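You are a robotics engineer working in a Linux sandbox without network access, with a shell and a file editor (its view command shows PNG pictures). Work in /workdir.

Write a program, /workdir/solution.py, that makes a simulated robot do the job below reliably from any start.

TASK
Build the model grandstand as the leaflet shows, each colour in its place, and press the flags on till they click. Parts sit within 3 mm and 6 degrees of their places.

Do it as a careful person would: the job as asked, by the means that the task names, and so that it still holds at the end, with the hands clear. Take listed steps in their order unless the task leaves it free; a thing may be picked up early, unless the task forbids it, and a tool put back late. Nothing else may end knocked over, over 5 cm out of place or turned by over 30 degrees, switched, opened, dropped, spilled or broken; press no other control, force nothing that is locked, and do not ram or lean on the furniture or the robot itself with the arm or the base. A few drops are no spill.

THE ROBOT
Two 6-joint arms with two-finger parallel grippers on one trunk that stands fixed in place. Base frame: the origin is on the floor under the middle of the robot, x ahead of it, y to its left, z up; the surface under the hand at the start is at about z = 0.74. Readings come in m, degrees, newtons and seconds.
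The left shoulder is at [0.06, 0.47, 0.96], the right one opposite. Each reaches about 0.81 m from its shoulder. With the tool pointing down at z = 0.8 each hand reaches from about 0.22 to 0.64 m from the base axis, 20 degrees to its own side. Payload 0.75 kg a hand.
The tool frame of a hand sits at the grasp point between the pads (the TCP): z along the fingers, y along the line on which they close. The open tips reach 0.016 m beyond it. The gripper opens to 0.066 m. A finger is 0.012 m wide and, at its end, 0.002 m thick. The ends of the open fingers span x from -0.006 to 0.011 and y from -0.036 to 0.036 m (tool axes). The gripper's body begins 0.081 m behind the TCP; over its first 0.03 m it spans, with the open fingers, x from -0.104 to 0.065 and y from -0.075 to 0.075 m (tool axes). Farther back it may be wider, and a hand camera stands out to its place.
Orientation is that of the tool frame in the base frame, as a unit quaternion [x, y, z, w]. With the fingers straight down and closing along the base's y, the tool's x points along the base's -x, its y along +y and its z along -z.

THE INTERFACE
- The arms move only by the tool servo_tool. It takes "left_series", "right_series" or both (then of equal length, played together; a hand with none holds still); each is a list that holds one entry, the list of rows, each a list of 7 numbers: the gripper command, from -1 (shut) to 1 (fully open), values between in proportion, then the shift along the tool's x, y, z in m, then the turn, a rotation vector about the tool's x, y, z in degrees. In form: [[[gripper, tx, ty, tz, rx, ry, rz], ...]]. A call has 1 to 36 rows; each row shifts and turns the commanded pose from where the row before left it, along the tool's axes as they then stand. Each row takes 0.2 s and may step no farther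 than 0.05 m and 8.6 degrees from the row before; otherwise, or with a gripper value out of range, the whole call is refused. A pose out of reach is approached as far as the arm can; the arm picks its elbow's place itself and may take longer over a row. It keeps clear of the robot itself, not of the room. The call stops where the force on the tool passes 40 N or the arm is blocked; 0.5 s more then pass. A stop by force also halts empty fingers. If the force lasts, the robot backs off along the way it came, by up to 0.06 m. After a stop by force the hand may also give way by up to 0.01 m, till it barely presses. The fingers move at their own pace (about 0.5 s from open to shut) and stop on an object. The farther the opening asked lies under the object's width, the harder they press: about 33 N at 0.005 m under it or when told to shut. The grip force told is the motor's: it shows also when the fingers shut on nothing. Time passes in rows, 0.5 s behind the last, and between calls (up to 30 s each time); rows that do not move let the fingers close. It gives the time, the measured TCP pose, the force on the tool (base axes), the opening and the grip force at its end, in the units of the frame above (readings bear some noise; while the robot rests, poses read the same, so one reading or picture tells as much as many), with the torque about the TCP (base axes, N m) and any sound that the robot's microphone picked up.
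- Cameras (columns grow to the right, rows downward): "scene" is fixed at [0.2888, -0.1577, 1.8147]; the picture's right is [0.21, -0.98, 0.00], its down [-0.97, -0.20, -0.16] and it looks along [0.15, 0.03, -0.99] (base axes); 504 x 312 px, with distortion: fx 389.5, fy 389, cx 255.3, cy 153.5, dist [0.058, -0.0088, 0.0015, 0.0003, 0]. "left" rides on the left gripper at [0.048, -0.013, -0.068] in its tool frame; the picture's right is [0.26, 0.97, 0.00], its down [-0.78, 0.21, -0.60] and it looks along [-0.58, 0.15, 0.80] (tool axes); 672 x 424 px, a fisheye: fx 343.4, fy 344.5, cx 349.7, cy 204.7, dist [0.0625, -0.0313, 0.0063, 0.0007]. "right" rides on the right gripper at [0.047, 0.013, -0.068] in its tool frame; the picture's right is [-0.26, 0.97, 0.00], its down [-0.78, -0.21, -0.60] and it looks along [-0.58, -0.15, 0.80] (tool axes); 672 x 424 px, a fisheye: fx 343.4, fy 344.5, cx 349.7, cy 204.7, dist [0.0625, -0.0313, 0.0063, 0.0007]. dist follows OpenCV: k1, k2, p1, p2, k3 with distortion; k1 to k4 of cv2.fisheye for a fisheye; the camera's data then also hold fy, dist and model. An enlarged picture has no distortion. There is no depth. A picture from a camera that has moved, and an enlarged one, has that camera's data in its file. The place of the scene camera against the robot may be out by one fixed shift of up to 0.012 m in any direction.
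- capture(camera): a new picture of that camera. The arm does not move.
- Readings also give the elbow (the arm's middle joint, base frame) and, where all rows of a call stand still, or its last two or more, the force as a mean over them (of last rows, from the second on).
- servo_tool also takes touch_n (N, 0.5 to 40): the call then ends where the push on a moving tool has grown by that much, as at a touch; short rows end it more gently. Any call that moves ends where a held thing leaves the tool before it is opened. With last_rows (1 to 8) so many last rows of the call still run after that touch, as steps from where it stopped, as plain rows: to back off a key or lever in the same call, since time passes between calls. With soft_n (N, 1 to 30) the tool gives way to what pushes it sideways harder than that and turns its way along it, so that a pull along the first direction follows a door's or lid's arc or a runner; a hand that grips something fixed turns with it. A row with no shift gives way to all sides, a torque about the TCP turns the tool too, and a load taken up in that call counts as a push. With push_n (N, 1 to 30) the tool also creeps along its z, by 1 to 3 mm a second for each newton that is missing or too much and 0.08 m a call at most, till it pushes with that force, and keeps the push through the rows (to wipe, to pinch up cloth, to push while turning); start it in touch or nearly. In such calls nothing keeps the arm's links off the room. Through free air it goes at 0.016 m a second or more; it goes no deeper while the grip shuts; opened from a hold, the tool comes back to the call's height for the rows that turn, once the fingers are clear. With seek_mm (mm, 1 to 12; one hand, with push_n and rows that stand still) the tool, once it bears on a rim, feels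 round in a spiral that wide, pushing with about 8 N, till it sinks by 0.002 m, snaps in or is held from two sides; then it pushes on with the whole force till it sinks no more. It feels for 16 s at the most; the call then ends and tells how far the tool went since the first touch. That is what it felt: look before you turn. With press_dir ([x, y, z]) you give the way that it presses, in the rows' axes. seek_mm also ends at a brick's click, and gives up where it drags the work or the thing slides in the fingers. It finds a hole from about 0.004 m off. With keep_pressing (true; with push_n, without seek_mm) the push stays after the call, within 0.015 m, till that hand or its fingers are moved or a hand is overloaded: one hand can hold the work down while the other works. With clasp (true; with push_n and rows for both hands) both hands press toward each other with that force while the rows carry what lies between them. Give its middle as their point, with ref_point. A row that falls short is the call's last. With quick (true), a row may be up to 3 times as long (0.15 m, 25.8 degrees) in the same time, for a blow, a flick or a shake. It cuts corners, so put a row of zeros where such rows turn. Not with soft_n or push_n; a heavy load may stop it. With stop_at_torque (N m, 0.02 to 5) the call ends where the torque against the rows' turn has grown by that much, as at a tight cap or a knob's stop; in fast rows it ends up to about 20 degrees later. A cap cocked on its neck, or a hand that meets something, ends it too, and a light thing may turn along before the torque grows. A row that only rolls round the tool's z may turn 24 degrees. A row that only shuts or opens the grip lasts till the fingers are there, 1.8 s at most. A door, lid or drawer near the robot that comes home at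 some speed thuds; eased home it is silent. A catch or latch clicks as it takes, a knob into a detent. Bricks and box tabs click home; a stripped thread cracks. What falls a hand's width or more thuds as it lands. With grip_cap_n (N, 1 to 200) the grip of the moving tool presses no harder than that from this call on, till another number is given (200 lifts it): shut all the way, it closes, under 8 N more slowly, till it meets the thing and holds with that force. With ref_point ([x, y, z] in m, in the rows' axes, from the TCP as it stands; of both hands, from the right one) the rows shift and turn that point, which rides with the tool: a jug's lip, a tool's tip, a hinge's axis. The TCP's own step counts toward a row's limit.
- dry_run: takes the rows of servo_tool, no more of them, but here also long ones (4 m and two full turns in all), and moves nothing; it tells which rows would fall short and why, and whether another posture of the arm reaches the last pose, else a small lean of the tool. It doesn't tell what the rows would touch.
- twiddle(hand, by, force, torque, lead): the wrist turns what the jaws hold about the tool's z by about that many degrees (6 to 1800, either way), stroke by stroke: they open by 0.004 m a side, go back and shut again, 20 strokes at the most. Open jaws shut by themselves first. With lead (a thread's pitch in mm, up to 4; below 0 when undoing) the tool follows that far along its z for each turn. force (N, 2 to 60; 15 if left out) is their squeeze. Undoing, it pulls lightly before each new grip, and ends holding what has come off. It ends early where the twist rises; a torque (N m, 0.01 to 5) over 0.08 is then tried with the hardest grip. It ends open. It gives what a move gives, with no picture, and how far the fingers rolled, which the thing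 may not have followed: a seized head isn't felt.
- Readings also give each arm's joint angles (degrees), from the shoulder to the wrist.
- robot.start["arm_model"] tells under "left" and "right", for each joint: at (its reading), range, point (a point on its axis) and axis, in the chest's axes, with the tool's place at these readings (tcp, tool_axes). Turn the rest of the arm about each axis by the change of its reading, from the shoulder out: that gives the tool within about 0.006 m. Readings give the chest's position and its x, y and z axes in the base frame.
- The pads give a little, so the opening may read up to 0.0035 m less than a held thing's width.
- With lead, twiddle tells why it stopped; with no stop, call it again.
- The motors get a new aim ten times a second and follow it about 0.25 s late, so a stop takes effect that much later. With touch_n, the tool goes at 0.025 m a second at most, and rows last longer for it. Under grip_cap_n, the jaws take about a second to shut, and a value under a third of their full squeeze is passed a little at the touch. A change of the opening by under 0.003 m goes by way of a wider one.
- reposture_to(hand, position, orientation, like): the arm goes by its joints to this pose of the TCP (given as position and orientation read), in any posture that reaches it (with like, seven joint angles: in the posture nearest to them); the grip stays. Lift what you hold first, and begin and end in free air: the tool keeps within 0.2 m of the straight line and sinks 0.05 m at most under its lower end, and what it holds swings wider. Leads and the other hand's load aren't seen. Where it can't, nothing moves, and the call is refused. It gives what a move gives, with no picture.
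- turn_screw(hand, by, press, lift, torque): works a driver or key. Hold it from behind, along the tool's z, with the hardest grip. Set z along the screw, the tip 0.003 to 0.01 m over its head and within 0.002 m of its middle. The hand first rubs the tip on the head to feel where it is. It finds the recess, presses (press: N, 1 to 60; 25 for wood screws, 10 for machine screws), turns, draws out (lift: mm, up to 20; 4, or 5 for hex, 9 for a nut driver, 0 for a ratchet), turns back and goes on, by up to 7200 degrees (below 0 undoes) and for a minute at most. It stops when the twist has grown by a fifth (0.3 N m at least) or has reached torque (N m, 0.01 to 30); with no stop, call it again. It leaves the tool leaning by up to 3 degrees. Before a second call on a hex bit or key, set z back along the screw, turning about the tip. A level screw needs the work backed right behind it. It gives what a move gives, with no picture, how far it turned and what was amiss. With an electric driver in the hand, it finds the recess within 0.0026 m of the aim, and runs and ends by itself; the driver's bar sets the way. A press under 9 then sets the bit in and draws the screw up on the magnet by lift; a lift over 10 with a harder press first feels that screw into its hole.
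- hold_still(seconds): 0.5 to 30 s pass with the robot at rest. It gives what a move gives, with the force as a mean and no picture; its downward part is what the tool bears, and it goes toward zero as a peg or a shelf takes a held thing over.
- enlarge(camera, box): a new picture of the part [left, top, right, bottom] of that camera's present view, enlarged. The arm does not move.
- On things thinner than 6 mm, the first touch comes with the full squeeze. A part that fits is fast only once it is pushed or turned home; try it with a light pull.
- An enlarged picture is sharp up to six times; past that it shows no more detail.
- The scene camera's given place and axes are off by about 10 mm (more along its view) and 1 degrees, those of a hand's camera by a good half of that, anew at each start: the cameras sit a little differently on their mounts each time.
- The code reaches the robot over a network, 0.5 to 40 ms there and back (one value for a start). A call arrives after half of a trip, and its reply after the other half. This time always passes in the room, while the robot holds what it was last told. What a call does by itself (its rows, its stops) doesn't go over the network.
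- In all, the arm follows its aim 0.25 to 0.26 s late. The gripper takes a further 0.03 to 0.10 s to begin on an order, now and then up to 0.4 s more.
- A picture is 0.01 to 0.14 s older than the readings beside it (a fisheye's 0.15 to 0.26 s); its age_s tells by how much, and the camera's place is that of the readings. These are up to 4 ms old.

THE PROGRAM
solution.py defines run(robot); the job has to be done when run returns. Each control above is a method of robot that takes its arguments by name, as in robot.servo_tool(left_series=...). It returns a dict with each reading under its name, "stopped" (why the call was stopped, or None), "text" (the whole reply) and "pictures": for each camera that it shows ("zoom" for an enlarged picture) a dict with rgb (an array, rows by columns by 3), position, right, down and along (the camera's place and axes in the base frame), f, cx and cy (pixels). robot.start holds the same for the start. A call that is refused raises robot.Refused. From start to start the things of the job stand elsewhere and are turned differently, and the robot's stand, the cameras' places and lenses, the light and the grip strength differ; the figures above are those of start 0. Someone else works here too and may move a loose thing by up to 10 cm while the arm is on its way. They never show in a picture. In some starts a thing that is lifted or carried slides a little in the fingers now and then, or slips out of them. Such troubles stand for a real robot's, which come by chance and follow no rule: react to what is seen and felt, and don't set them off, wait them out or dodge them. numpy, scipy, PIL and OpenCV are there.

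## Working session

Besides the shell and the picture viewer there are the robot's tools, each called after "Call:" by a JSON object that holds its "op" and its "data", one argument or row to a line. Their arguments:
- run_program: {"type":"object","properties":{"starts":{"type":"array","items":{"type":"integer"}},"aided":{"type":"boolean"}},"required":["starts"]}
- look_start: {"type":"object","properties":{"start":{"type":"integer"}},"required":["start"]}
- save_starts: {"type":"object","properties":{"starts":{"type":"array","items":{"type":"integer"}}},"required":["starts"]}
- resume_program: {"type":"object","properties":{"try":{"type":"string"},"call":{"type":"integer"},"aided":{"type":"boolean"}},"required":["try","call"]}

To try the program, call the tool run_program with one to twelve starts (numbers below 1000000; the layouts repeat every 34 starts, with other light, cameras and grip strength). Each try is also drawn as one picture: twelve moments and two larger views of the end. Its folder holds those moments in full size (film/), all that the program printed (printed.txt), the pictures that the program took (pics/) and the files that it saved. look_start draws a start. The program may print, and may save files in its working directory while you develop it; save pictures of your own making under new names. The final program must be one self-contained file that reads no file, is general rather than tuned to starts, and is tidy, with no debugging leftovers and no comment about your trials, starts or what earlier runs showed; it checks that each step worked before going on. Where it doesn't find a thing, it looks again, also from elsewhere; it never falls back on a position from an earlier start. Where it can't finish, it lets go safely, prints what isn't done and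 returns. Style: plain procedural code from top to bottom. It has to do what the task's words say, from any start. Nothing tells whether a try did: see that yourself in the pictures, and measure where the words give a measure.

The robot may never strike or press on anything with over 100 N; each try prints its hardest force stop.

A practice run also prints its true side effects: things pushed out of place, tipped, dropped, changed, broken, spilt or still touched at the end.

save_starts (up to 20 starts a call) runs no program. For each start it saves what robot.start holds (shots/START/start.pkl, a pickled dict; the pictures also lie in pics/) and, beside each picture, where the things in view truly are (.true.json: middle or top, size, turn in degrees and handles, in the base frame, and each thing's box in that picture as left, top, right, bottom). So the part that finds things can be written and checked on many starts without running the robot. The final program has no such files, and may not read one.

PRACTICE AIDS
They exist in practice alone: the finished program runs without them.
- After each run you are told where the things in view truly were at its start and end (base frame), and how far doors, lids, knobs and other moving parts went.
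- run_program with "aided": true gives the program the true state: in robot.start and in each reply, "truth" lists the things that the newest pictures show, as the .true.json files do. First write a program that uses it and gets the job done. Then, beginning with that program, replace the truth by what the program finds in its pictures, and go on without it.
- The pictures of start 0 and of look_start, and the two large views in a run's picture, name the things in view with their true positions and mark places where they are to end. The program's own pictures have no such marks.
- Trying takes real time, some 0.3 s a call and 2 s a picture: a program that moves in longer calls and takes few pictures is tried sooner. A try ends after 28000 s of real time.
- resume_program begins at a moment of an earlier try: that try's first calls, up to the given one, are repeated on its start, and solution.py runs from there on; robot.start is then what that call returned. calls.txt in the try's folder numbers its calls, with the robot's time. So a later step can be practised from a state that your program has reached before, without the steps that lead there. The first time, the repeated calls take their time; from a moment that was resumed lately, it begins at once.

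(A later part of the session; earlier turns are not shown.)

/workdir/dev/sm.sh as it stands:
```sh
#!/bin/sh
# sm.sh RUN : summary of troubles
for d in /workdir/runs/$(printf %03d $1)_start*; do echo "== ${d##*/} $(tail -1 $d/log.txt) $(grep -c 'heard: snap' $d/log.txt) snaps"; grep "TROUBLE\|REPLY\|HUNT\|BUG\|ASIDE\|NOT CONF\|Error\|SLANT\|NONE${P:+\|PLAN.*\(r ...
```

Call:
{"op": "run_program", "data": {
  "starts": [153,154,155,156,159,161,162,163,164,165,166,201]
}}

```text
start 153: the program ran to its end; ended at 1380 s after 866 calls; force stops 0; side effects: none; picture: runs/038_start153/film.png
truly, at the start (base frame, m): stepped frame middle [0.545, -0.205, 0.78], turned -90.0 degrees; stepped frame middle [0.545, -0.257, 0.78], turned -90.0 degrees; stepped frame middle [0.545, -0.309, 0.78], turned -90.0 degrees; seat row middle [0.336, 0.144, 0.755], turned 79.0 degrees; spectator figure middle [0.326, -0.006, 0.76], turned 124.0 degrees; seat row middle [0.267, 0.217, 0.754], turned -93.0 degrees; spectator figure middle [0.356, -0.162, 0.76], turned 34.0 degrees; seat row middle [0.424, 0.324, 0.755], turned 92.0 degrees; spectator figure middle [0.43, -0.492, 0.754], turned -14.0 degrees; wall panel middle [0.45, -0.315, 0.796], turned -90.0 degrees; advert board middle [0.388, -0.38, 0.762], turned -90.0 degrees; advert board middle [0.388, -0.245, 0.762], turned -90.0 degrees; roof post middle [0.515, -0.37, 0.806], turned -90.0 degrees; roof post middle [0.515, -0.422, 0.806], turned -90.0 degrees; roof post middle [0.57, -0.37, 0.806], turned -90.0 degrees; roof post middle [0.57, -0.422, 0.806], turned -90.0 degrees
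truly, at the end (base frame, m): stepped frame middle [0.47, 0.057, 0.786], turned -90.0 degrees; stepped frame middle [0.47, -0.023, 0.786], turned -90.0 degrees; stepped frame middle [0.47, -0.103, 0.786], turned -90.0 degrees; seat row middle [0.444, -0.023, 0.789], turned -90.0 degrees; spectator figure middle [0.442, -0.063, 0.803], turned -90.0 degrees; seat row middle [0.47, -0.024, 0.806], turned -90.0 degrees; spectator figure middle [0.468, 0.016, 0.82], turned -90.0 degrees; seat row middle [0.496, -0.023, 0.823], turned -90.0 degrees; spectator figure middle [0.494, -0.043, 0.837], turned -90.0 degrees; wall panel middle [0.523, -0.024, 0.802], turned -90.0 degrees; advert board middle [0.416, 0.027, 0.768], turned -90.0 degrees; advert board middle [0.417, -0.075, 0.768], turned -90.0 degrees; roof post middle [0.522, 0.09, 0.812], turned -180.0 degrees; roof post middle [0.523, -0.136, 0.812], turned 0.0 degrees; roof post middle [0.416, 0.089, 0.812], turned 90.0 degrees; roof post middle [0.417, -0.137, 0.812], turned -90.0 degrees

start 154: the program ran to its end; ended at 1293 s after 827 calls; force stops 0; side effects: none; picture: runs/038_start154/film.png
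truly, at the start (base frame, m): stepped frame middle [0.545, -0.205, 0.78], turned -90.0 degrees; stepped frame middle [0.545, -0.257, 0.78], turned -90.0 degrees; stepped frame middle [0.545, -0.309, 0.78], turned -90.0 degrees; seat row middle [0.366, 0.255, 0.755], turned -90.0 degrees; spectator figure middle [0.345, -0.181, 0.76], turned -17.0 degrees; seat row middle [0.308, 0.277, 0.755], turned 81.0 degrees; spectator figure middle [0.381, -0.524, 0.754], turned 43.0 degrees; seat row middle [0.414, 0.309, 0.755], turned 91.0 degrees; spectator figure middle [0.281, 0.02, 0.76], turned -65.0 degrees; wall panel middle [0.45, -0.315, 0.796], turned -90.0 degrees; advert board middle [0.388, -0.38, 0.762], turned -90.0 degrees; advert board middle [0.388, -0.245, 0.762], turned -90.0 degrees; roof post middle [0.515, -0.37, 0.806], turned -90.0 degrees; roof post middle [0.515, -0.422, 0.806], turned -90.0 degrees; roof post middle [0.57, -0.37, 0.806], turned -90.0 degrees; roof post middle [0.57, -0.422, 0.806], turned -90.0 degrees
truly, at the end (base frame, m): stepped frame middle [0.469, 0.056, 0.786], turned -90.0 degrees; stepped frame middle [0.47, -0.024, 0.786], turned -90.0 degrees; stepped frame middle [0.47, -0.104, 0.786], turned -90.0 degrees; seat row middle [0.444, -0.024, 0.789], turned -90.0 degrees; spectator figure middle [0.441, -0.064, 0.803], turned -90.0 degrees; seat row middle [0.47, -0.025, 0.806], turned -90.0 degrees; spectator figure middle [0.466, 0.015, 0.82], turned -89.0 degrees; seat row middle [0.496, -0.024, 0.823], turned -90.0 degrees; spectator figure middle [0.493, -0.043, 0.837], turned -90.0 degrees; wall panel middle [0.523, -0.024, 0.802], turned -90.0 degrees; advert board middle [0.417, 0.027, 0.768], turned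 -90.0 degrees; advert board middle [0.416, -0.075, 0.768], turned -90.0 degrees; roof post middle [0.522, 0.089, 0.812], turned -180.0 degrees; roof post middle [0.523, -0.137, 0.812], turned 0.0 degrees; roof post middle [0.416, 0.088, 0.812], turned 90.0 degrees; roof post middle [0.417, -0.137, 0.812], turned -90.0 degrees
the fingers don't get to the left flag

start 155: the program ran to its end; ended at 1170 s after 765 calls; force stops 0; side effects: none; picture: runs/038_start155/film.png
truly, at the start (base frame, m): stepped frame middle [0.545, -0.205, 0.78], turned -90.0 degrees; stepped frame middle [0.545, -0.257, 0.78], turned -90.0 degrees; stepped frame middle [0.545, -0.309, 0.78], turned -90.0 degrees; seat row middle [0.366, 0.255, 0.755], turned -90.0 degrees; spectator figure middle [0.318, -0.107, 0.76], turned 85.0 degrees; seat row middle [0.274, 0.331, 0.755], turned -98.0 degrees; spectator figure middle [0.295, -0.355, 0.76], turned 126.0 degrees; seat row middle [0.42, 0.255, 0.755], turned -90.0 degrees; spectator figure middle [0.378, -0.006, 0.76], turned 52.0 degrees; wall panel middle [0.45, -0.315, 0.796], turned -90.0 degrees; advert board middle [0.388, -0.38, 0.762], turned -90.0 degrees; advert board middle [0.388, -0.245, 0.762], turned -90.0 degrees; roof post middle [0.515, -0.37, 0.806], turned -90.0 degrees; roof post middle [0.515, -0.422, 0.806], turned -90.0 degrees; roof post middle [0.57, -0.37, 0.806], turned -90.0 degrees; roof post middle [0.57, -0.422, 0.806], turned -90.0 degrees
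truly, at the end (base frame, m): stepped frame middle [0.47, 0.057, 0.786], turned -90.0 degrees; stepped frame middle [0.47, -0.024, 0.786], turned -90.0 degrees; stepped frame middle [0.47, -0.104, 0.786], turned -90.0 degrees; seat row middle [0.444, -0.023, 0.789], turned -90.0 degrees; spectator figure middle [0.442, -0.063, 0.803], turned -90.0 degrees; seat row middle [0.47, -0.024, 0.806], turned -90.0 degrees; spectator figure middle [0.468, 0.017, 0.82], turned -90.0 degrees; seat row middle [0.496, -0.024, 0.823], turned -90.0 degrees; spectator figure middle [0.494, -0.043, 0.837], turned -90.0 degrees; wall panel middle [0.52, -0.024, 0.802], turned -90.0 degrees; advert board middle [0.417, 0.027, 0.768], turned -90.0 degrees; advert board middle [0.417, -0.074, 0.768], turned -90.0 degrees; roof post middle [0.523, 0.089, 0.812], turned 180.0 degrees; roof post middle [0.523, -0.137, 0.812], turned 0.0 degrees; roof post middle [0.417, 0.089, 0.812], turned 90.0 degrees; roof post middle [0.417, -0.136, 0.812], turned -90.0 degrees

start 156: the program ran to its end; ended at 1314 s after 836 calls; force stops 0; side effects: none; picture: runs/038_start156/film.png
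truly, at the start (base frame, m): stepped frame middle [0.595, -0.255, 0.78], turned -90.0 degrees; stepped frame middle [0.595, -0.307, 0.78], turned -90.0 degrees; stepped frame middle [0.595, -0.359, 0.78], turned -90.0 degrees; seat row middle [0.416, 0.205, 0.755], turned -90.0 degrees; spectator figure middle [0.405, -0.507, 0.76], turned 5.0 degrees; seat row middle [0.333, 0.02, 0.755], turned -76.0 degrees; spectator figure middle [0.556, -0.601, 0.754], turned -102.0 degrees; seat row middle [0.47, 0.205, 0.755], turned -90.0 degrees; spectator figure middle [0.327, -0.212, 0.76], turned 144.0 degrees; wall panel middle [0.5, -0.365, 0.796], turned -90.0 degrees; advert board middle [0.438, -0.43, 0.762], turned -90.0 degrees; advert board middle [0.438, -0.295, 0.762], turned -90.0 degrees; roof post middle [0.565, -0.42, 0.806], turned -90.0 degrees; roof post middle [0.565, -0.472, 0.806], turned -90.0 degrees; roof post middle [0.62, -0.42, 0.806], turned -90.0 degrees; roof post middle [0.62, -0.472, 0.806], turned -90.0 degrees
truly, at the end (base frame, m): stepped frame middle [0.52, 0.005, 0.786], turned -90.0 degrees; stepped frame middle [0.52, -0.075, 0.786], turned -90.0 degrees; stepped frame middle [0.521, -0.155, 0.786], turned -90.0 degrees; seat row middle [0.495, -0.075, 0.789], turned -90.0 degrees; spectator figure middle [0.492, -0.116, 0.803], turned -90.0 degrees; seat row middle [0.521, -0.075, 0.806], turned -90.0 degrees; spectator figure middle [0.518, -0.034, 0.82], turned -90.0 degrees; seat row middle [0.546, -0.076, 0.823], turned -90.0 degrees; spectator figure middle [0.543, -0.096, 0.837], turned -90.0 degrees; wall panel middle [0.573, -0.075, 0.802], turned -90.0 degrees; advert board middle [0.467, -0.024, 0.768], turned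 -90.0 degrees; advert board middle [0.467, -0.126, 0.768], turned -90.0 degrees; roof post middle [0.573, 0.038, 0.812], turned 90.0 degrees; roof post middle [0.573, -0.188, 0.812], turned 0.0 degrees; roof post middle [0.467, 0.038, 0.812], turned 0.0 degrees; roof post middle [0.467, -0.188, 0.812], turned -90.0 degrees

start 159: the program ran to its end; ended at 1338 s after 828 calls; force stops 0; side effects: none; picture: runs/038_start159/film.png
truly, at the start (base frame, m): stepped frame middle [0.545, -0.205, 0.78], turned -90.0 degrees; stepped frame middle [0.545, -0.257, 0.78], turned -90.0 degrees; stepped frame middle [0.545, -0.309, 0.78], turned -90.0 degrees; seat row middle [0.323, 0.311, 0.755], turned -77.0 degrees; spectator figure middle [0.516, -0.512, 0.754], turned -87.0 degrees; seat row middle [0.351, -0.045, 0.755], turned -105.0 degrees; spectator figure middle [0.504, -0.336, 0.76], turned 49.0 degrees; seat row middle [0.42, 0.255, 0.755], turned -90.0 degrees; spectator figure middle [0.282, -0.475, 0.754], turned 73.0 degrees; wall panel middle [0.45, -0.315, 0.796], turned -90.0 degrees; advert board middle [0.388, -0.38, 0.762], turned -90.0 degrees; advert board middle [0.388, -0.245, 0.762], turned -90.0 degrees; roof post middle [0.515, -0.37, 0.806], turned -90.0 degrees; roof post middle [0.515, -0.422, 0.806], turned -90.0 degrees; roof post middle [0.57, -0.37, 0.806], turned -90.0 degrees; roof post middle [0.57, -0.422, 0.806], turned -90.0 degrees
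truly, at the end (base frame, m): stepped frame middle [0.47, 0.055, 0.786], turned -90.0 degrees; stepped frame middle [0.47, -0.025, 0.786], turned -90.0 degrees; stepped frame middle [0.47, -0.105, 0.786], turned -90.0 degrees; seat row middle [0.445, -0.025, 0.789], turned -90.0 degrees; spectator figure middle [0.442, -0.065, 0.803], turned -90.0 degrees; seat row middle [0.47, -0.024, 0.806], turned -90.0 degrees; spectator figure middle [0.467, 0.016, 0.82], turned -90.0 degrees; seat row middle [0.497, -0.025, 0.823], turned -90.0 degrees; spectator figure middle [0.494, -0.045, 0.837], turned -89.0 degrees; wall panel middle [0.524, -0.025, 0.802], turned -90.0 degrees; advert board middle [0.417, 0.026, 0.768], turned -90.0 degrees; advert board middle [0.417, -0.076, 0.768], turned -90.0 degrees; roof post middle [0.417, 0.088, 0.812], turned 90.0 degrees; roof post middle [0.417, -0.138, 0.812], turned -90.0 degrees; grandstand roof middle [0.47, -0.025, 0.877], turned -90.0 degrees; chequered flag middle [0.47, 0.046, 0.895], turned -90.0 degrees
the blue row is no longer where it was

start 161: the program ran to its end; ended at 1070 s after 656 calls; force stops 0; side effects: none; picture: runs/038_start161/film.png
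truly, at the start (base frame, m): stepped frame middle [0.545, -0.205, 0.78], turned -90.0 degrees; stepped frame middle [0.545, -0.257, 0.78], turned -90.0 degrees; stepped frame middle [0.545, -0.309, 0.78], turned -90.0 degrees; seat row middle [0.366, 0.255, 0.755], turned -90.0 degrees; spectator figure middle [0.29, -0.509, 0.754], turned -141.0 degrees; seat row middle [0.312, 0.255, 0.755], turned -90.0 degrees; spectator figure middle [0.259, -0.329, 0.754], turned -75.0 degrees; seat row middle [0.42, 0.255, 0.755], turned -90.0 degrees; spectator figure middle [0.657, -0.284, 0.754], turned 89.0 degrees; wall panel middle [0.45, -0.315, 0.796], turned -90.0 degrees; advert board middle [0.388, -0.38, 0.762], turned -90.0 degrees; advert board middle [0.388, -0.245, 0.762], turned -90.0 degrees; roof post middle [0.515, -0.37, 0.806], turned -90.0 degrees; roof post middle [0.515, -0.422, 0.806], turned -90.0 degrees; roof post middle [0.57, -0.37, 0.806], turned -90.0 degrees; roof post middle [0.57, -0.422, 0.806], turned -90.0 degrees
truly, at the end (base frame, m): stepped frame middle [0.471, 0.055, 0.786], turned -90.0 degrees; stepped frame middle [0.471, -0.025, 0.786], turned -90.0 degrees; stepped frame middle [0.471, -0.105, 0.786], turned -90.0 degrees; seat row middle [0.445, -0.024, 0.789], turned -90.0 degrees; spectator figure middle [0.442, -0.064, 0.803], turned -90.0 degrees; seat row middle [0.471, -0.024, 0.806], turned -90.0 degrees; spectator figure middle [0.468, 0.016, 0.82], turned -90.0 degrees; seat row middle [0.447, 0.267, 0.758], turned -85.0 degrees; spectator figure middle [0.657, -0.284, 0.754], turned 89.0 degrees; wall panel middle [0.524, -0.025, 0.802], turned -90.0 degrees; advert board middle [0.418, 0.026, 0.768],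 turned -90.0 degrees; advert board middle [0.417, -0.076, 0.768], turned -90.0 degrees; roof post middle [0.523, 0.088, 0.812], turned 180.0 degrees; roof post middle [0.523, -0.138, 0.812], turned 0.0 degrees; roof post middle [0.418, 0.088, 0.812], turned 90.0 degrees; roof post middle [0.417, -0.138, 0.812], turned -90.0 degrees
the left arm was stopped: stopped in row 9 (left hand): the held thing left the tool; the 
no hand can bring the blue row to its place
not done: the blue row is not in its place
not done: the orange figure is not in its place
not done: the roof is not in its place
not done: the left flag is not in its place
not done: the right flag is not in its place

start 162: the program ran to its end; ended at 1288 s after 793 calls; force stops 0; side effects: none; picture: runs/038_start162/film.png
truly, at the start (base frame, m): stepped frame middle [0.545, -0.205, 0.78], turned -90.0 degrees; stepped frame middle [0.545, -0.257, 0.78], turned -90.0 degrees; stepped frame middle [0.545, -0.309, 0.78], turned -90.0 degrees; seat row middle [0.366, 0.255, 0.755], turned -90.0 degrees; spectator figure middle [0.541, -0.496, 0.754], turned 167.0 degrees; seat row middle [0.312, 0.318, 0.755], turned -93.0 degrees; spectator figure middle [0.278, -0.427, 0.76], turned -144.0 degrees; seat row middle [0.42, 0.255, 0.755], turned -90.0 degrees; spectator figure middle [0.581, -0.133, 0.76], turned 38.0 degrees; wall panel middle [0.45, -0.315, 0.796], turned -90.0 degrees; advert board middle [0.388, -0.38, 0.762], turned -90.0 degrees; advert board middle [0.388, -0.245, 0.762], turned -90.0 degrees; roof post middle [0.515, -0.37, 0.806], turned -90.0 degrees; roof post middle [0.515, -0.422, 0.806], turned -90.0 degrees; roof post middle [0.57,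 -0.37, 0.806], turned -90.0 degrees; roof post middle [0.57, -0.422, 0.806], turned -90.0 degrees
truly, at the end (base frame, m): stepped frame middle [0.469, 0.056, 0.786], turned -90.0 degrees; stepped frame middle [0.469, -0.024, 0.786], turned -90.0 degrees; stepped frame middle [0.47, -0.104, 0.786], turned -90.0 degrees; seat row middle [0.444, -0.023, 0.789], turned -90.0 degrees; spectator figure middle [0.442, -0.063, 0.803], turned -89.0 degrees; seat row middle [0.469, -0.023, 0.806], turned -90.0 degrees; spectator figure middle [0.465, 0.017, 0.82], turned -90.0 degrees; seat row middle [0.496, -0.024, 0.823], turned -90.0 degrees; spectator figure middle [0.493, -0.044, 0.837], turned -90.0 degrees; wall panel middle [0.522, -0.023, 0.802], turned -90.0 degrees; advert board middle [0.416, 0.027, 0.768], turned -90.0 degrees; advert board middle [0.417, -0.075, 0.768], turned -90.0 degrees; roof post middle [0.522, 0.089, 0.812], turned -89.0 degrees; roof post middle [0.523, -0.136, 0.812], turned 0.0 degrees; roof post middle [0.416, 0.089, 0.812], turned 90.0 degrees; roof post middle [0.417, -0.137, 0.812], turned -180.0 degrees

start 163: the program ran to its end; ended at 1348 s after 844 calls; force stops 0; side effects: none; picture: runs/038_start163/film.png
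truly, at the start (base frame, m): stepped frame middle [0.595, -0.255, 0.78], turned -90.0 degrees; stepped frame middle [0.595, -0.307, 0.78], turned -90.0 degrees; stepped frame middle [0.595, -0.359, 0.78], turned -90.0 degrees; seat row middle [0.416, 0.205, 0.755], turned -90.0 degrees; spectator figure middle [0.406, -0.566, 0.754], turned -34.0 degrees; seat row middle [0.346, 0.078, 0.755], turned 83.0 degrees; spectator figure middle [0.371, -0.287, 0.76], turned -179.0 degrees; seat row middle [0.47, 0.205, 0.755], turned -90.0 degrees; spectator figure middle [0.307, -0.137, 0.754], turned -145.0 degrees; wall panel middle [0.5, -0.365, 0.796], turned -90.0 degrees; advert board middle [0.438, -0.43, 0.762], turned -90.0 degrees; advert board middle [0.438, -0.295, 0.762], turned -90.0 degrees; roof post middle [0.565, -0.42, 0.806], turned -90.0 degrees; roof post middle [0.565, -0.472, 0.806], turned -90.0 degrees; roof post middle [0.62, -0.42, 0.806], turned -90.0 degrees; roof post middle [0.62, -0.472, 0.806], turned -90.0 degrees
truly, at the end (base frame, m): stepped frame middle [0.52, 0.005, 0.786], turned -90.0 degrees; stepped frame middle [0.52, -0.075, 0.786], turned -90.0 degrees; seat row middle [0.494, -0.075, 0.789], turned -90.0 degrees; spectator figure middle [0.491, -0.115, 0.803], turned -90.0 degrees; seat row middle [0.52, -0.075, 0.806], turned -90.0 degrees; seat row middle [0.546, -0.076, 0.823], turned -90.0 degrees; spectator figure middle [0.543, -0.096, 0.837], turned -91.0 degrees; wall panel middle [0.57, -0.076, 0.802], turned -90.0 degrees; advert board middle [0.467, -0.024, 0.768], turned -90.0 degrees; advert board middle [0.466, -0.126, 0.768], turned -90.0 degrees; roof post middle [0.573, 0.037, 0.812], turned 90.0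 degrees; roof post middle [0.467, 0.038, 0.812], turned 0.0 degrees; roof post middle [0.466, -0.188, 0.812], turned -90.0 degrees; grandstand roof middle [0.52, -0.076, 0.877], turned -90.0 degrees; chequered flag middle [0.52, -0.005, 0.895], turned -90.0 degrees; chequered flag middle [0.519, -0.167, 0.895], turned -90.0 degrees
not done: the blue row is not in its place

start 164: the program ran to its end; ended at 1373 s after 856 calls; force stops 0; side effects: none; picture: runs/038_start164/film.png
truly, at the start (base frame, m): stepped frame middle [0.595, -0.205, 0.78], turned -90.0 degrees; stepped frame middle [0.595, -0.257, 0.78], turned -90.0 degrees; stepped frame middle [0.595, -0.309, 0.78], turned -90.0 degrees; seat row middle [0.398, 0.154, 0.755], turned -86.0 degrees; spectator figure middle [0.297, -0.123, 0.747], turned -46.0 degrees; seat row middle [0.328, 0.14, 0.755], turned 83.0 degrees; spectator figure middle [0.403, -0.067, 0.76], turned -112.0 degrees; seat row middle [0.461, 0.351, 0.755], turned 91.0 degrees; spectator figure middle [0.356, -0.016, 0.76], turned 124.0 degrees; wall panel middle [0.5, -0.315, 0.796], turned -90.0 degrees; advert board middle [0.438, -0.38, 0.762], turned -90.0 degrees; advert board middle [0.438, -0.245, 0.762], turned -90.0 degrees; roof post middle [0.565, -0.37, 0.806], turned -90.0 degrees; roof post middle [0.565, -0.422, 0.806], turned -90.0 degrees; roof post middle [0.62, -0.37, 0.806], turned -90.0 degrees; roof post middle [0.62, -0.422, 0.806], turned -90.0 degrees
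truly, at the end (base frame, m): stepped frame middle [0.519, 0.057, 0.786], turned -90.0 degrees; stepped frame middle [0.519, -0.023, 0.786], turned -90.0 degrees; stepped frame middle [0.519, -0.103, 0.786], turned -90.0 degrees; seat row middle [0.493, -0.022, 0.789], turned -90.0 degrees; spectator figure middle [0.491, -0.062, 0.803], turned -90.0 degrees; seat row middle [0.519, -0.023, 0.806], turned -90.0 degrees; spectator figure middle [0.516, 0.018, 0.82], turned -89.0 degrees; seat row middle [0.545, -0.023, 0.823], turned -90.0 degrees; spectator figure middle [0.542, -0.043, 0.837], turned -90.0 degrees; wall panel middle [0.569, -0.023, 0.802], turned -90.0 degrees; advert board middle [0.466, 0.028, 0.768], turned -90.0 degrees; advert board middle [0.466, -0.074, 0.768], turned -90.0 degrees; roof post middle [0.571, 0.09, 0.812], turned 0.0 degrees; roof post middle [0.572, -0.136, 0.812], turned -90.0 degrees; roof post middle [0.465, 0.09, 0.812], turned -90.0 degrees; roof post middle [0.466, -0.136, 0.812], turned -90.0 degrees

start 165: the program ran to its end; ended at 1344 s after 785 calls; force stops 0; side effects: none; picture: runs/038_start165/film.png
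truly, at the start (base frame, m): stepped frame middle [0.545, -0.255, 0.78], turned -90.0 degrees; stepped frame middle [0.545, -0.307, 0.78], turned -90.0 degrees; stepped frame middle [0.545, -0.359, 0.78], turned -90.0 degrees; seat row middle [0.366, 0.205, 0.755], turned -90.0 degrees; spectator figure middle [0.635, -0.415, 0.747], turned 61.0 degrees; seat row middle [0.297, -0.046, 0.755], turned -88.0 degrees; spectator figure middle [0.281, -0.324, 0.76], turned 30.0 degrees; seat row middle [0.42, 0.205, 0.755], turned -90.0 degrees; spectator figure middle [0.344, -0.487, 0.76], turned -174.0 degrees; wall panel middle [0.45, -0.365, 0.796], turned -90.0 degrees; advert board middle [0.388, -0.43, 0.762], turned -90.0 degrees; advert board middle [0.388, -0.295, 0.762], turned -90.0 degrees; roof post middle [0.515, -0.42, 0.806], turned -90.0 degrees; roof post middle [0.515, -0.472, 0.806], turned -90.0 degrees; roof post middle [0.57, -0.42, 0.806], turned -90.0 degrees; roof post middle [0.57, -0.472, 0.806], turned -90.0 degrees
truly, at the end (base frame, m): stepped frame middle [0.47, 0.005, 0.786], turned -90.0 degrees; stepped frame middle [0.47, -0.075, 0.786], turned -90.0 degrees; stepped frame middle [0.47, -0.155, 0.786], turned -90.0 degrees; seat row middle [0.445, -0.075, 0.789], turned -90.0 degrees; spectator figure middle [0.442, -0.115, 0.803], turned -90.0 degrees; seat row middle [0.47, -0.075, 0.806], turned -90.0 degrees; spectator figure middle [0.467, -0.035, 0.82], turned -90.0 degrees; seat row middle [0.496, -0.075, 0.823], turned -90.0 degrees; spectator figure middle [0.494, -0.095, 0.837], turned -90.0 degrees; wall panel middle [0.523, -0.075, 0.802], turned -90.0 degrees; advert board middle [0.417, -0.024, 0.768], turned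 -90.0 degrees; advert board middle [0.417, -0.126, 0.768], turned -90.0 degrees; roof post middle [0.523, 0.038, 0.812], turned 90.0 degrees; roof post middle [0.523, -0.188, 0.812], turned -1.0 degrees; roof post middle [0.417, 0.038, 0.812], turned -90.0 degrees; roof post middle [0.417, -0.188, 0.812], turned -90.0 degrees
the right arm has no free way

start 166: the program ran to its end; ended at 1245 s after 799 calls; force stops 0; side effects: none; picture: runs/038_start166/film.png
truly, at the start (base frame, m): stepped frame middle [0.595, -0.255, 0.78], turned -90.0 degrees; stepped frame middle [0.595, -0.307, 0.78], turned -90.0 degrees; stepped frame middle [0.595, -0.359, 0.78], turned -90.0 degrees; seat row middle [0.416, 0.205, 0.755], turned -90.0 degrees; spectator figure middle [0.37, -0.124, 0.76], turned 11.0 degrees; seat row middle [0.337, 0.128, 0.755], turned 107.0 degrees; spectator figure middle [0.39, -0.198, 0.76], turned 5.0 degrees; seat row middle [0.47, 0.205, 0.755], turned -90.0 degrees; spectator figure middle [0.425, -0.177, 0.76], turned -33.0 degrees; wall panel middle [0.5, -0.365, 0.796], turned -90.0 degrees; advert board middle [0.438, -0.43, 0.762], turned -90.0 degrees; advert board middle [0.438, -0.295, 0.762], turned -90.0 degrees; roof post middle [0.565, -0.42, 0.806], turned -90.0 degrees; roof post middle [0.565, -0.472, 0.806], turned -90.0 degrees; roof post middle [0.62, -0.42, 0.806], turned -90.0 degrees; roof post middle [0.62, -0.472, 0.806], turned -90.0 degrees
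truly, at the end (base frame, m): stepped frame middle [0.52, 0.005, 0.786], turned -90.0 degrees; stepped frame middle [0.52, -0.075, 0.786], turned -90.0 degrees; stepped frame middle [0.52, -0.155, 0.786], turned -90.0 degrees; seat row middle [0.495, -0.075, 0.789], turned -90.0 degrees; spectator figure middle [0.491, -0.116, 0.803], turned -90.0 degrees; seat row middle [0.521, -0.075, 0.806], turned -90.0 degrees; spectator figure middle [0.518, -0.035, 0.82], turned -90.0 degrees; seat row middle [0.547, -0.075, 0.823], turned -90.0 degrees; spectator figure middle [0.544, -0.095, 0.837], turned -90.0 degrees; wall panel middle [0.573, -0.075, 0.802], turned -90.0 degrees; advert board middle [0.467, -0.024, 0.768], turned -90.0 degrees; advert board middle [0.467, -0.126, 0.768], turned -90.0 degrees; roof post middle [0.573, 0.038, 0.812], turned 90.0 degrees; roof post middle [0.573, -0.188, 0.812], turned 0.0 degrees; roof post middle [0.467, 0.038, 0.812], turned 0.0 degrees; roof post middle [0.467, -0.188, 0.812], turned -90.0 degrees

start 201: the program ran to its end; ended at 1315 s after 833 calls; force stops 0; side effects: none; picture: runs/038_start201/film.png
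truly, at the start (base frame, m): stepped frame middle [0.595, -0.205, 0.78], turned -90.0 degrees; stepped frame middle [0.595, -0.257, 0.78], turned -90.0 degrees; stepped frame middle [0.595, -0.309, 0.78], turned -90.0 degrees; seat row middle [0.421, 0.186, 0.755], turned -91.0 degrees; spectator figure middle [0.377, -0.545, 0.754], turned -124.0 degrees; seat row middle [0.362, 0.255, 0.755], turned -90.0 degrees; spectator figure middle [0.62, 0.023, 0.76], turned -150.0 degrees; seat row middle [0.475, 0.343, 0.755], turned 93.0 degrees; spectator figure middle [0.337, -0.036, 0.76], turned 49.0 degrees; wall panel middle [0.5, -0.315, 0.796], turned -90.0 degrees; advert board middle [0.438, -0.38, 0.762], turned -90.0 degrees; advert board middle [0.438, -0.245, 0.762], turned -90.0 degrees; roof post middle [0.565, -0.37, 0.806], turned -90.0 degrees; roof post middle [0.565, -0.422, 0.806], turned -90.0 degrees; roof post middle [0.62, -0.37, 0.806], turned -90.0 degrees; roof post middle [0.62, -0.422, 0.806], turned -90.0 degrees
truly, at the end (base frame, m): stepped frame middle [0.52, 0.056, 0.786], turned -90.0 degrees; stepped frame middle [0.52, -0.024, 0.786], turned -90.0 degrees; stepped frame middle [0.521, -0.104, 0.786], turned -90.0 degrees; seat row middle [0.495, -0.024, 0.789], turned -90.0 degrees; spectator figure middle [0.492, -0.064, 0.803], turned -90.0 degrees; seat row middle [0.521, -0.024, 0.806], turned -90.0 degrees; spectator figure middle [0.518, 0.017, 0.82], turned -90.0 degrees; seat row middle [0.546, -0.024, 0.823], turned -90.0 degrees; spectator figure middle [0.544, -0.044, 0.837], turned -91.0 degrees; wall panel middle [0.576, -0.024, 0.802], turned -90.0 degrees; advert board middle [0.467, 0.027, 0.768], turned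 -90.0 degrees; advert board middle [0.467, -0.075, 0.768], turned -90.0 degrees; roof post middle [0.573, 0.089, 0.812], turned -90.0 degrees; roof post middle [0.573, -0.136, 0.812], turned -90.0 degrees; roof post middle [0.467, 0.089, 0.812], turned -90.0 degrees; roof post middle [0.467, -0.137, 0.812], turned -90.0 degrees
```

```bash
cd /workdir && N=14 W=170 dev/sm.sh 38
```

```text
== 038_start153  866 1380.3 cpu 155 mem 720 2 snaps
== 038_start154  827 1292.7 cpu 151 mem 357 2 snaps
 720 1106.9 TROUBLE the fingers don't get to the left flag
== 038_start155  765 1170.4 cpu 133 mem 359 2 snaps
== 038_start156  836 1313.7 cpu 158 mem 722 2 snaps
== 038_start159  828 1337.7 cpu 164 mem 422 2 snaps
 265 409.1 TROUBLE the blue row is no longer where it was
 276 431.2 HUNT blue row True [-49.81 280.77 -18.28 -0.02 -1.09 -0.08]
 342 528.8 PLAN green figure right 10.8 pad [0.49 -3. 18.1] w 12.9 tilt 30 az -131 rest [316. 80. 746. -0. -0. -0.] SLANT
 354 552.2 PLAN green figure right 3.7 pad [0.46 -4.61 19.59] w 12.9 tilt 30 az -132 build SLANT
== 038_start161  656 1069.6 cpu 148 mem 358 0 snaps
 247 377.9 REPLY left stopped in row 9 (left hand): the held thing left the tool; the commanded pose is now the measured one stopped in row 9 (left hand): the held thing 
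 247 377.9 TROUBLE the left arm was stopped: stopped in row 9 (left hand): the held thing left the tool; the commanded pose is now the measured one
 264 414.0 HUNT blue row True [-32.9 291.27 -6.11 -3.71 90.43 3.71]
 264 414.0 PLAN blue row NONE
 264 414.0 PLAN blue row NONE
 264 414.0 TROUBLE no hand can bring the blue row to its place
 271 438.0 HUNT blue row True [-32.51 291.52 -6.09 -3.63 90.3 3.64]
 271 438.0 TROUBLE no hand can bring the blue row to its place
 648 1038.5 HUNT blue row True [-32.55 291.45 -6.09 -3.62 90.43 3.65]
 655 1057.2 HUNT blue row True [-32.52 291.48 -6.12 -3.63 90.19 3.68]
== 038_start162  793 1288.5 cpu 149 mem 359 2 snaps
== 038_start163  844 1348.1 cpu 172 mem 356 2 snaps
 830 1320.4 NOT CONFIRMED blue row
== 038_start164  856 1373.3 cpu 161 mem 416 2 snaps
== 038_start165  785 1344.0 cpu 241 mem 727 2 snaps
 248 393.9 PLAN yellow figure NONE
 248 393.9 PLAN yellow figure NONE
 519 865.3 TROUBLE the right arm has no free way
 690 1157.4 PLAN left flag right 12.4 pad [-3.28 -0.16 10.65] w 13.7 tilt 30 az 7 rest [430. 10. 868. 0. 0. 30.] SLANT
 745 1258.9 PLAN right flag right 11.7 pad [-3.31 -0.34 10.78] w 13.3 tilt 32 az -15 rest [310. -243. 746. 0. 0. 151.] SLANT
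 760 1290.3 PLAN right flag right 0.7 pad [-2.81 0.18 11.74] w 13.3 tilt 32 az -15 build SLANT
== 038_start166  799 1245.2 cpu 136 mem 357 2 snaps
== 038_start201  833 1314.9 cpu 156 mem 730 2 snaps
 771 1189.1 PLAN right flag NONE
 771 1189.1 PLAN right flag NONE
```

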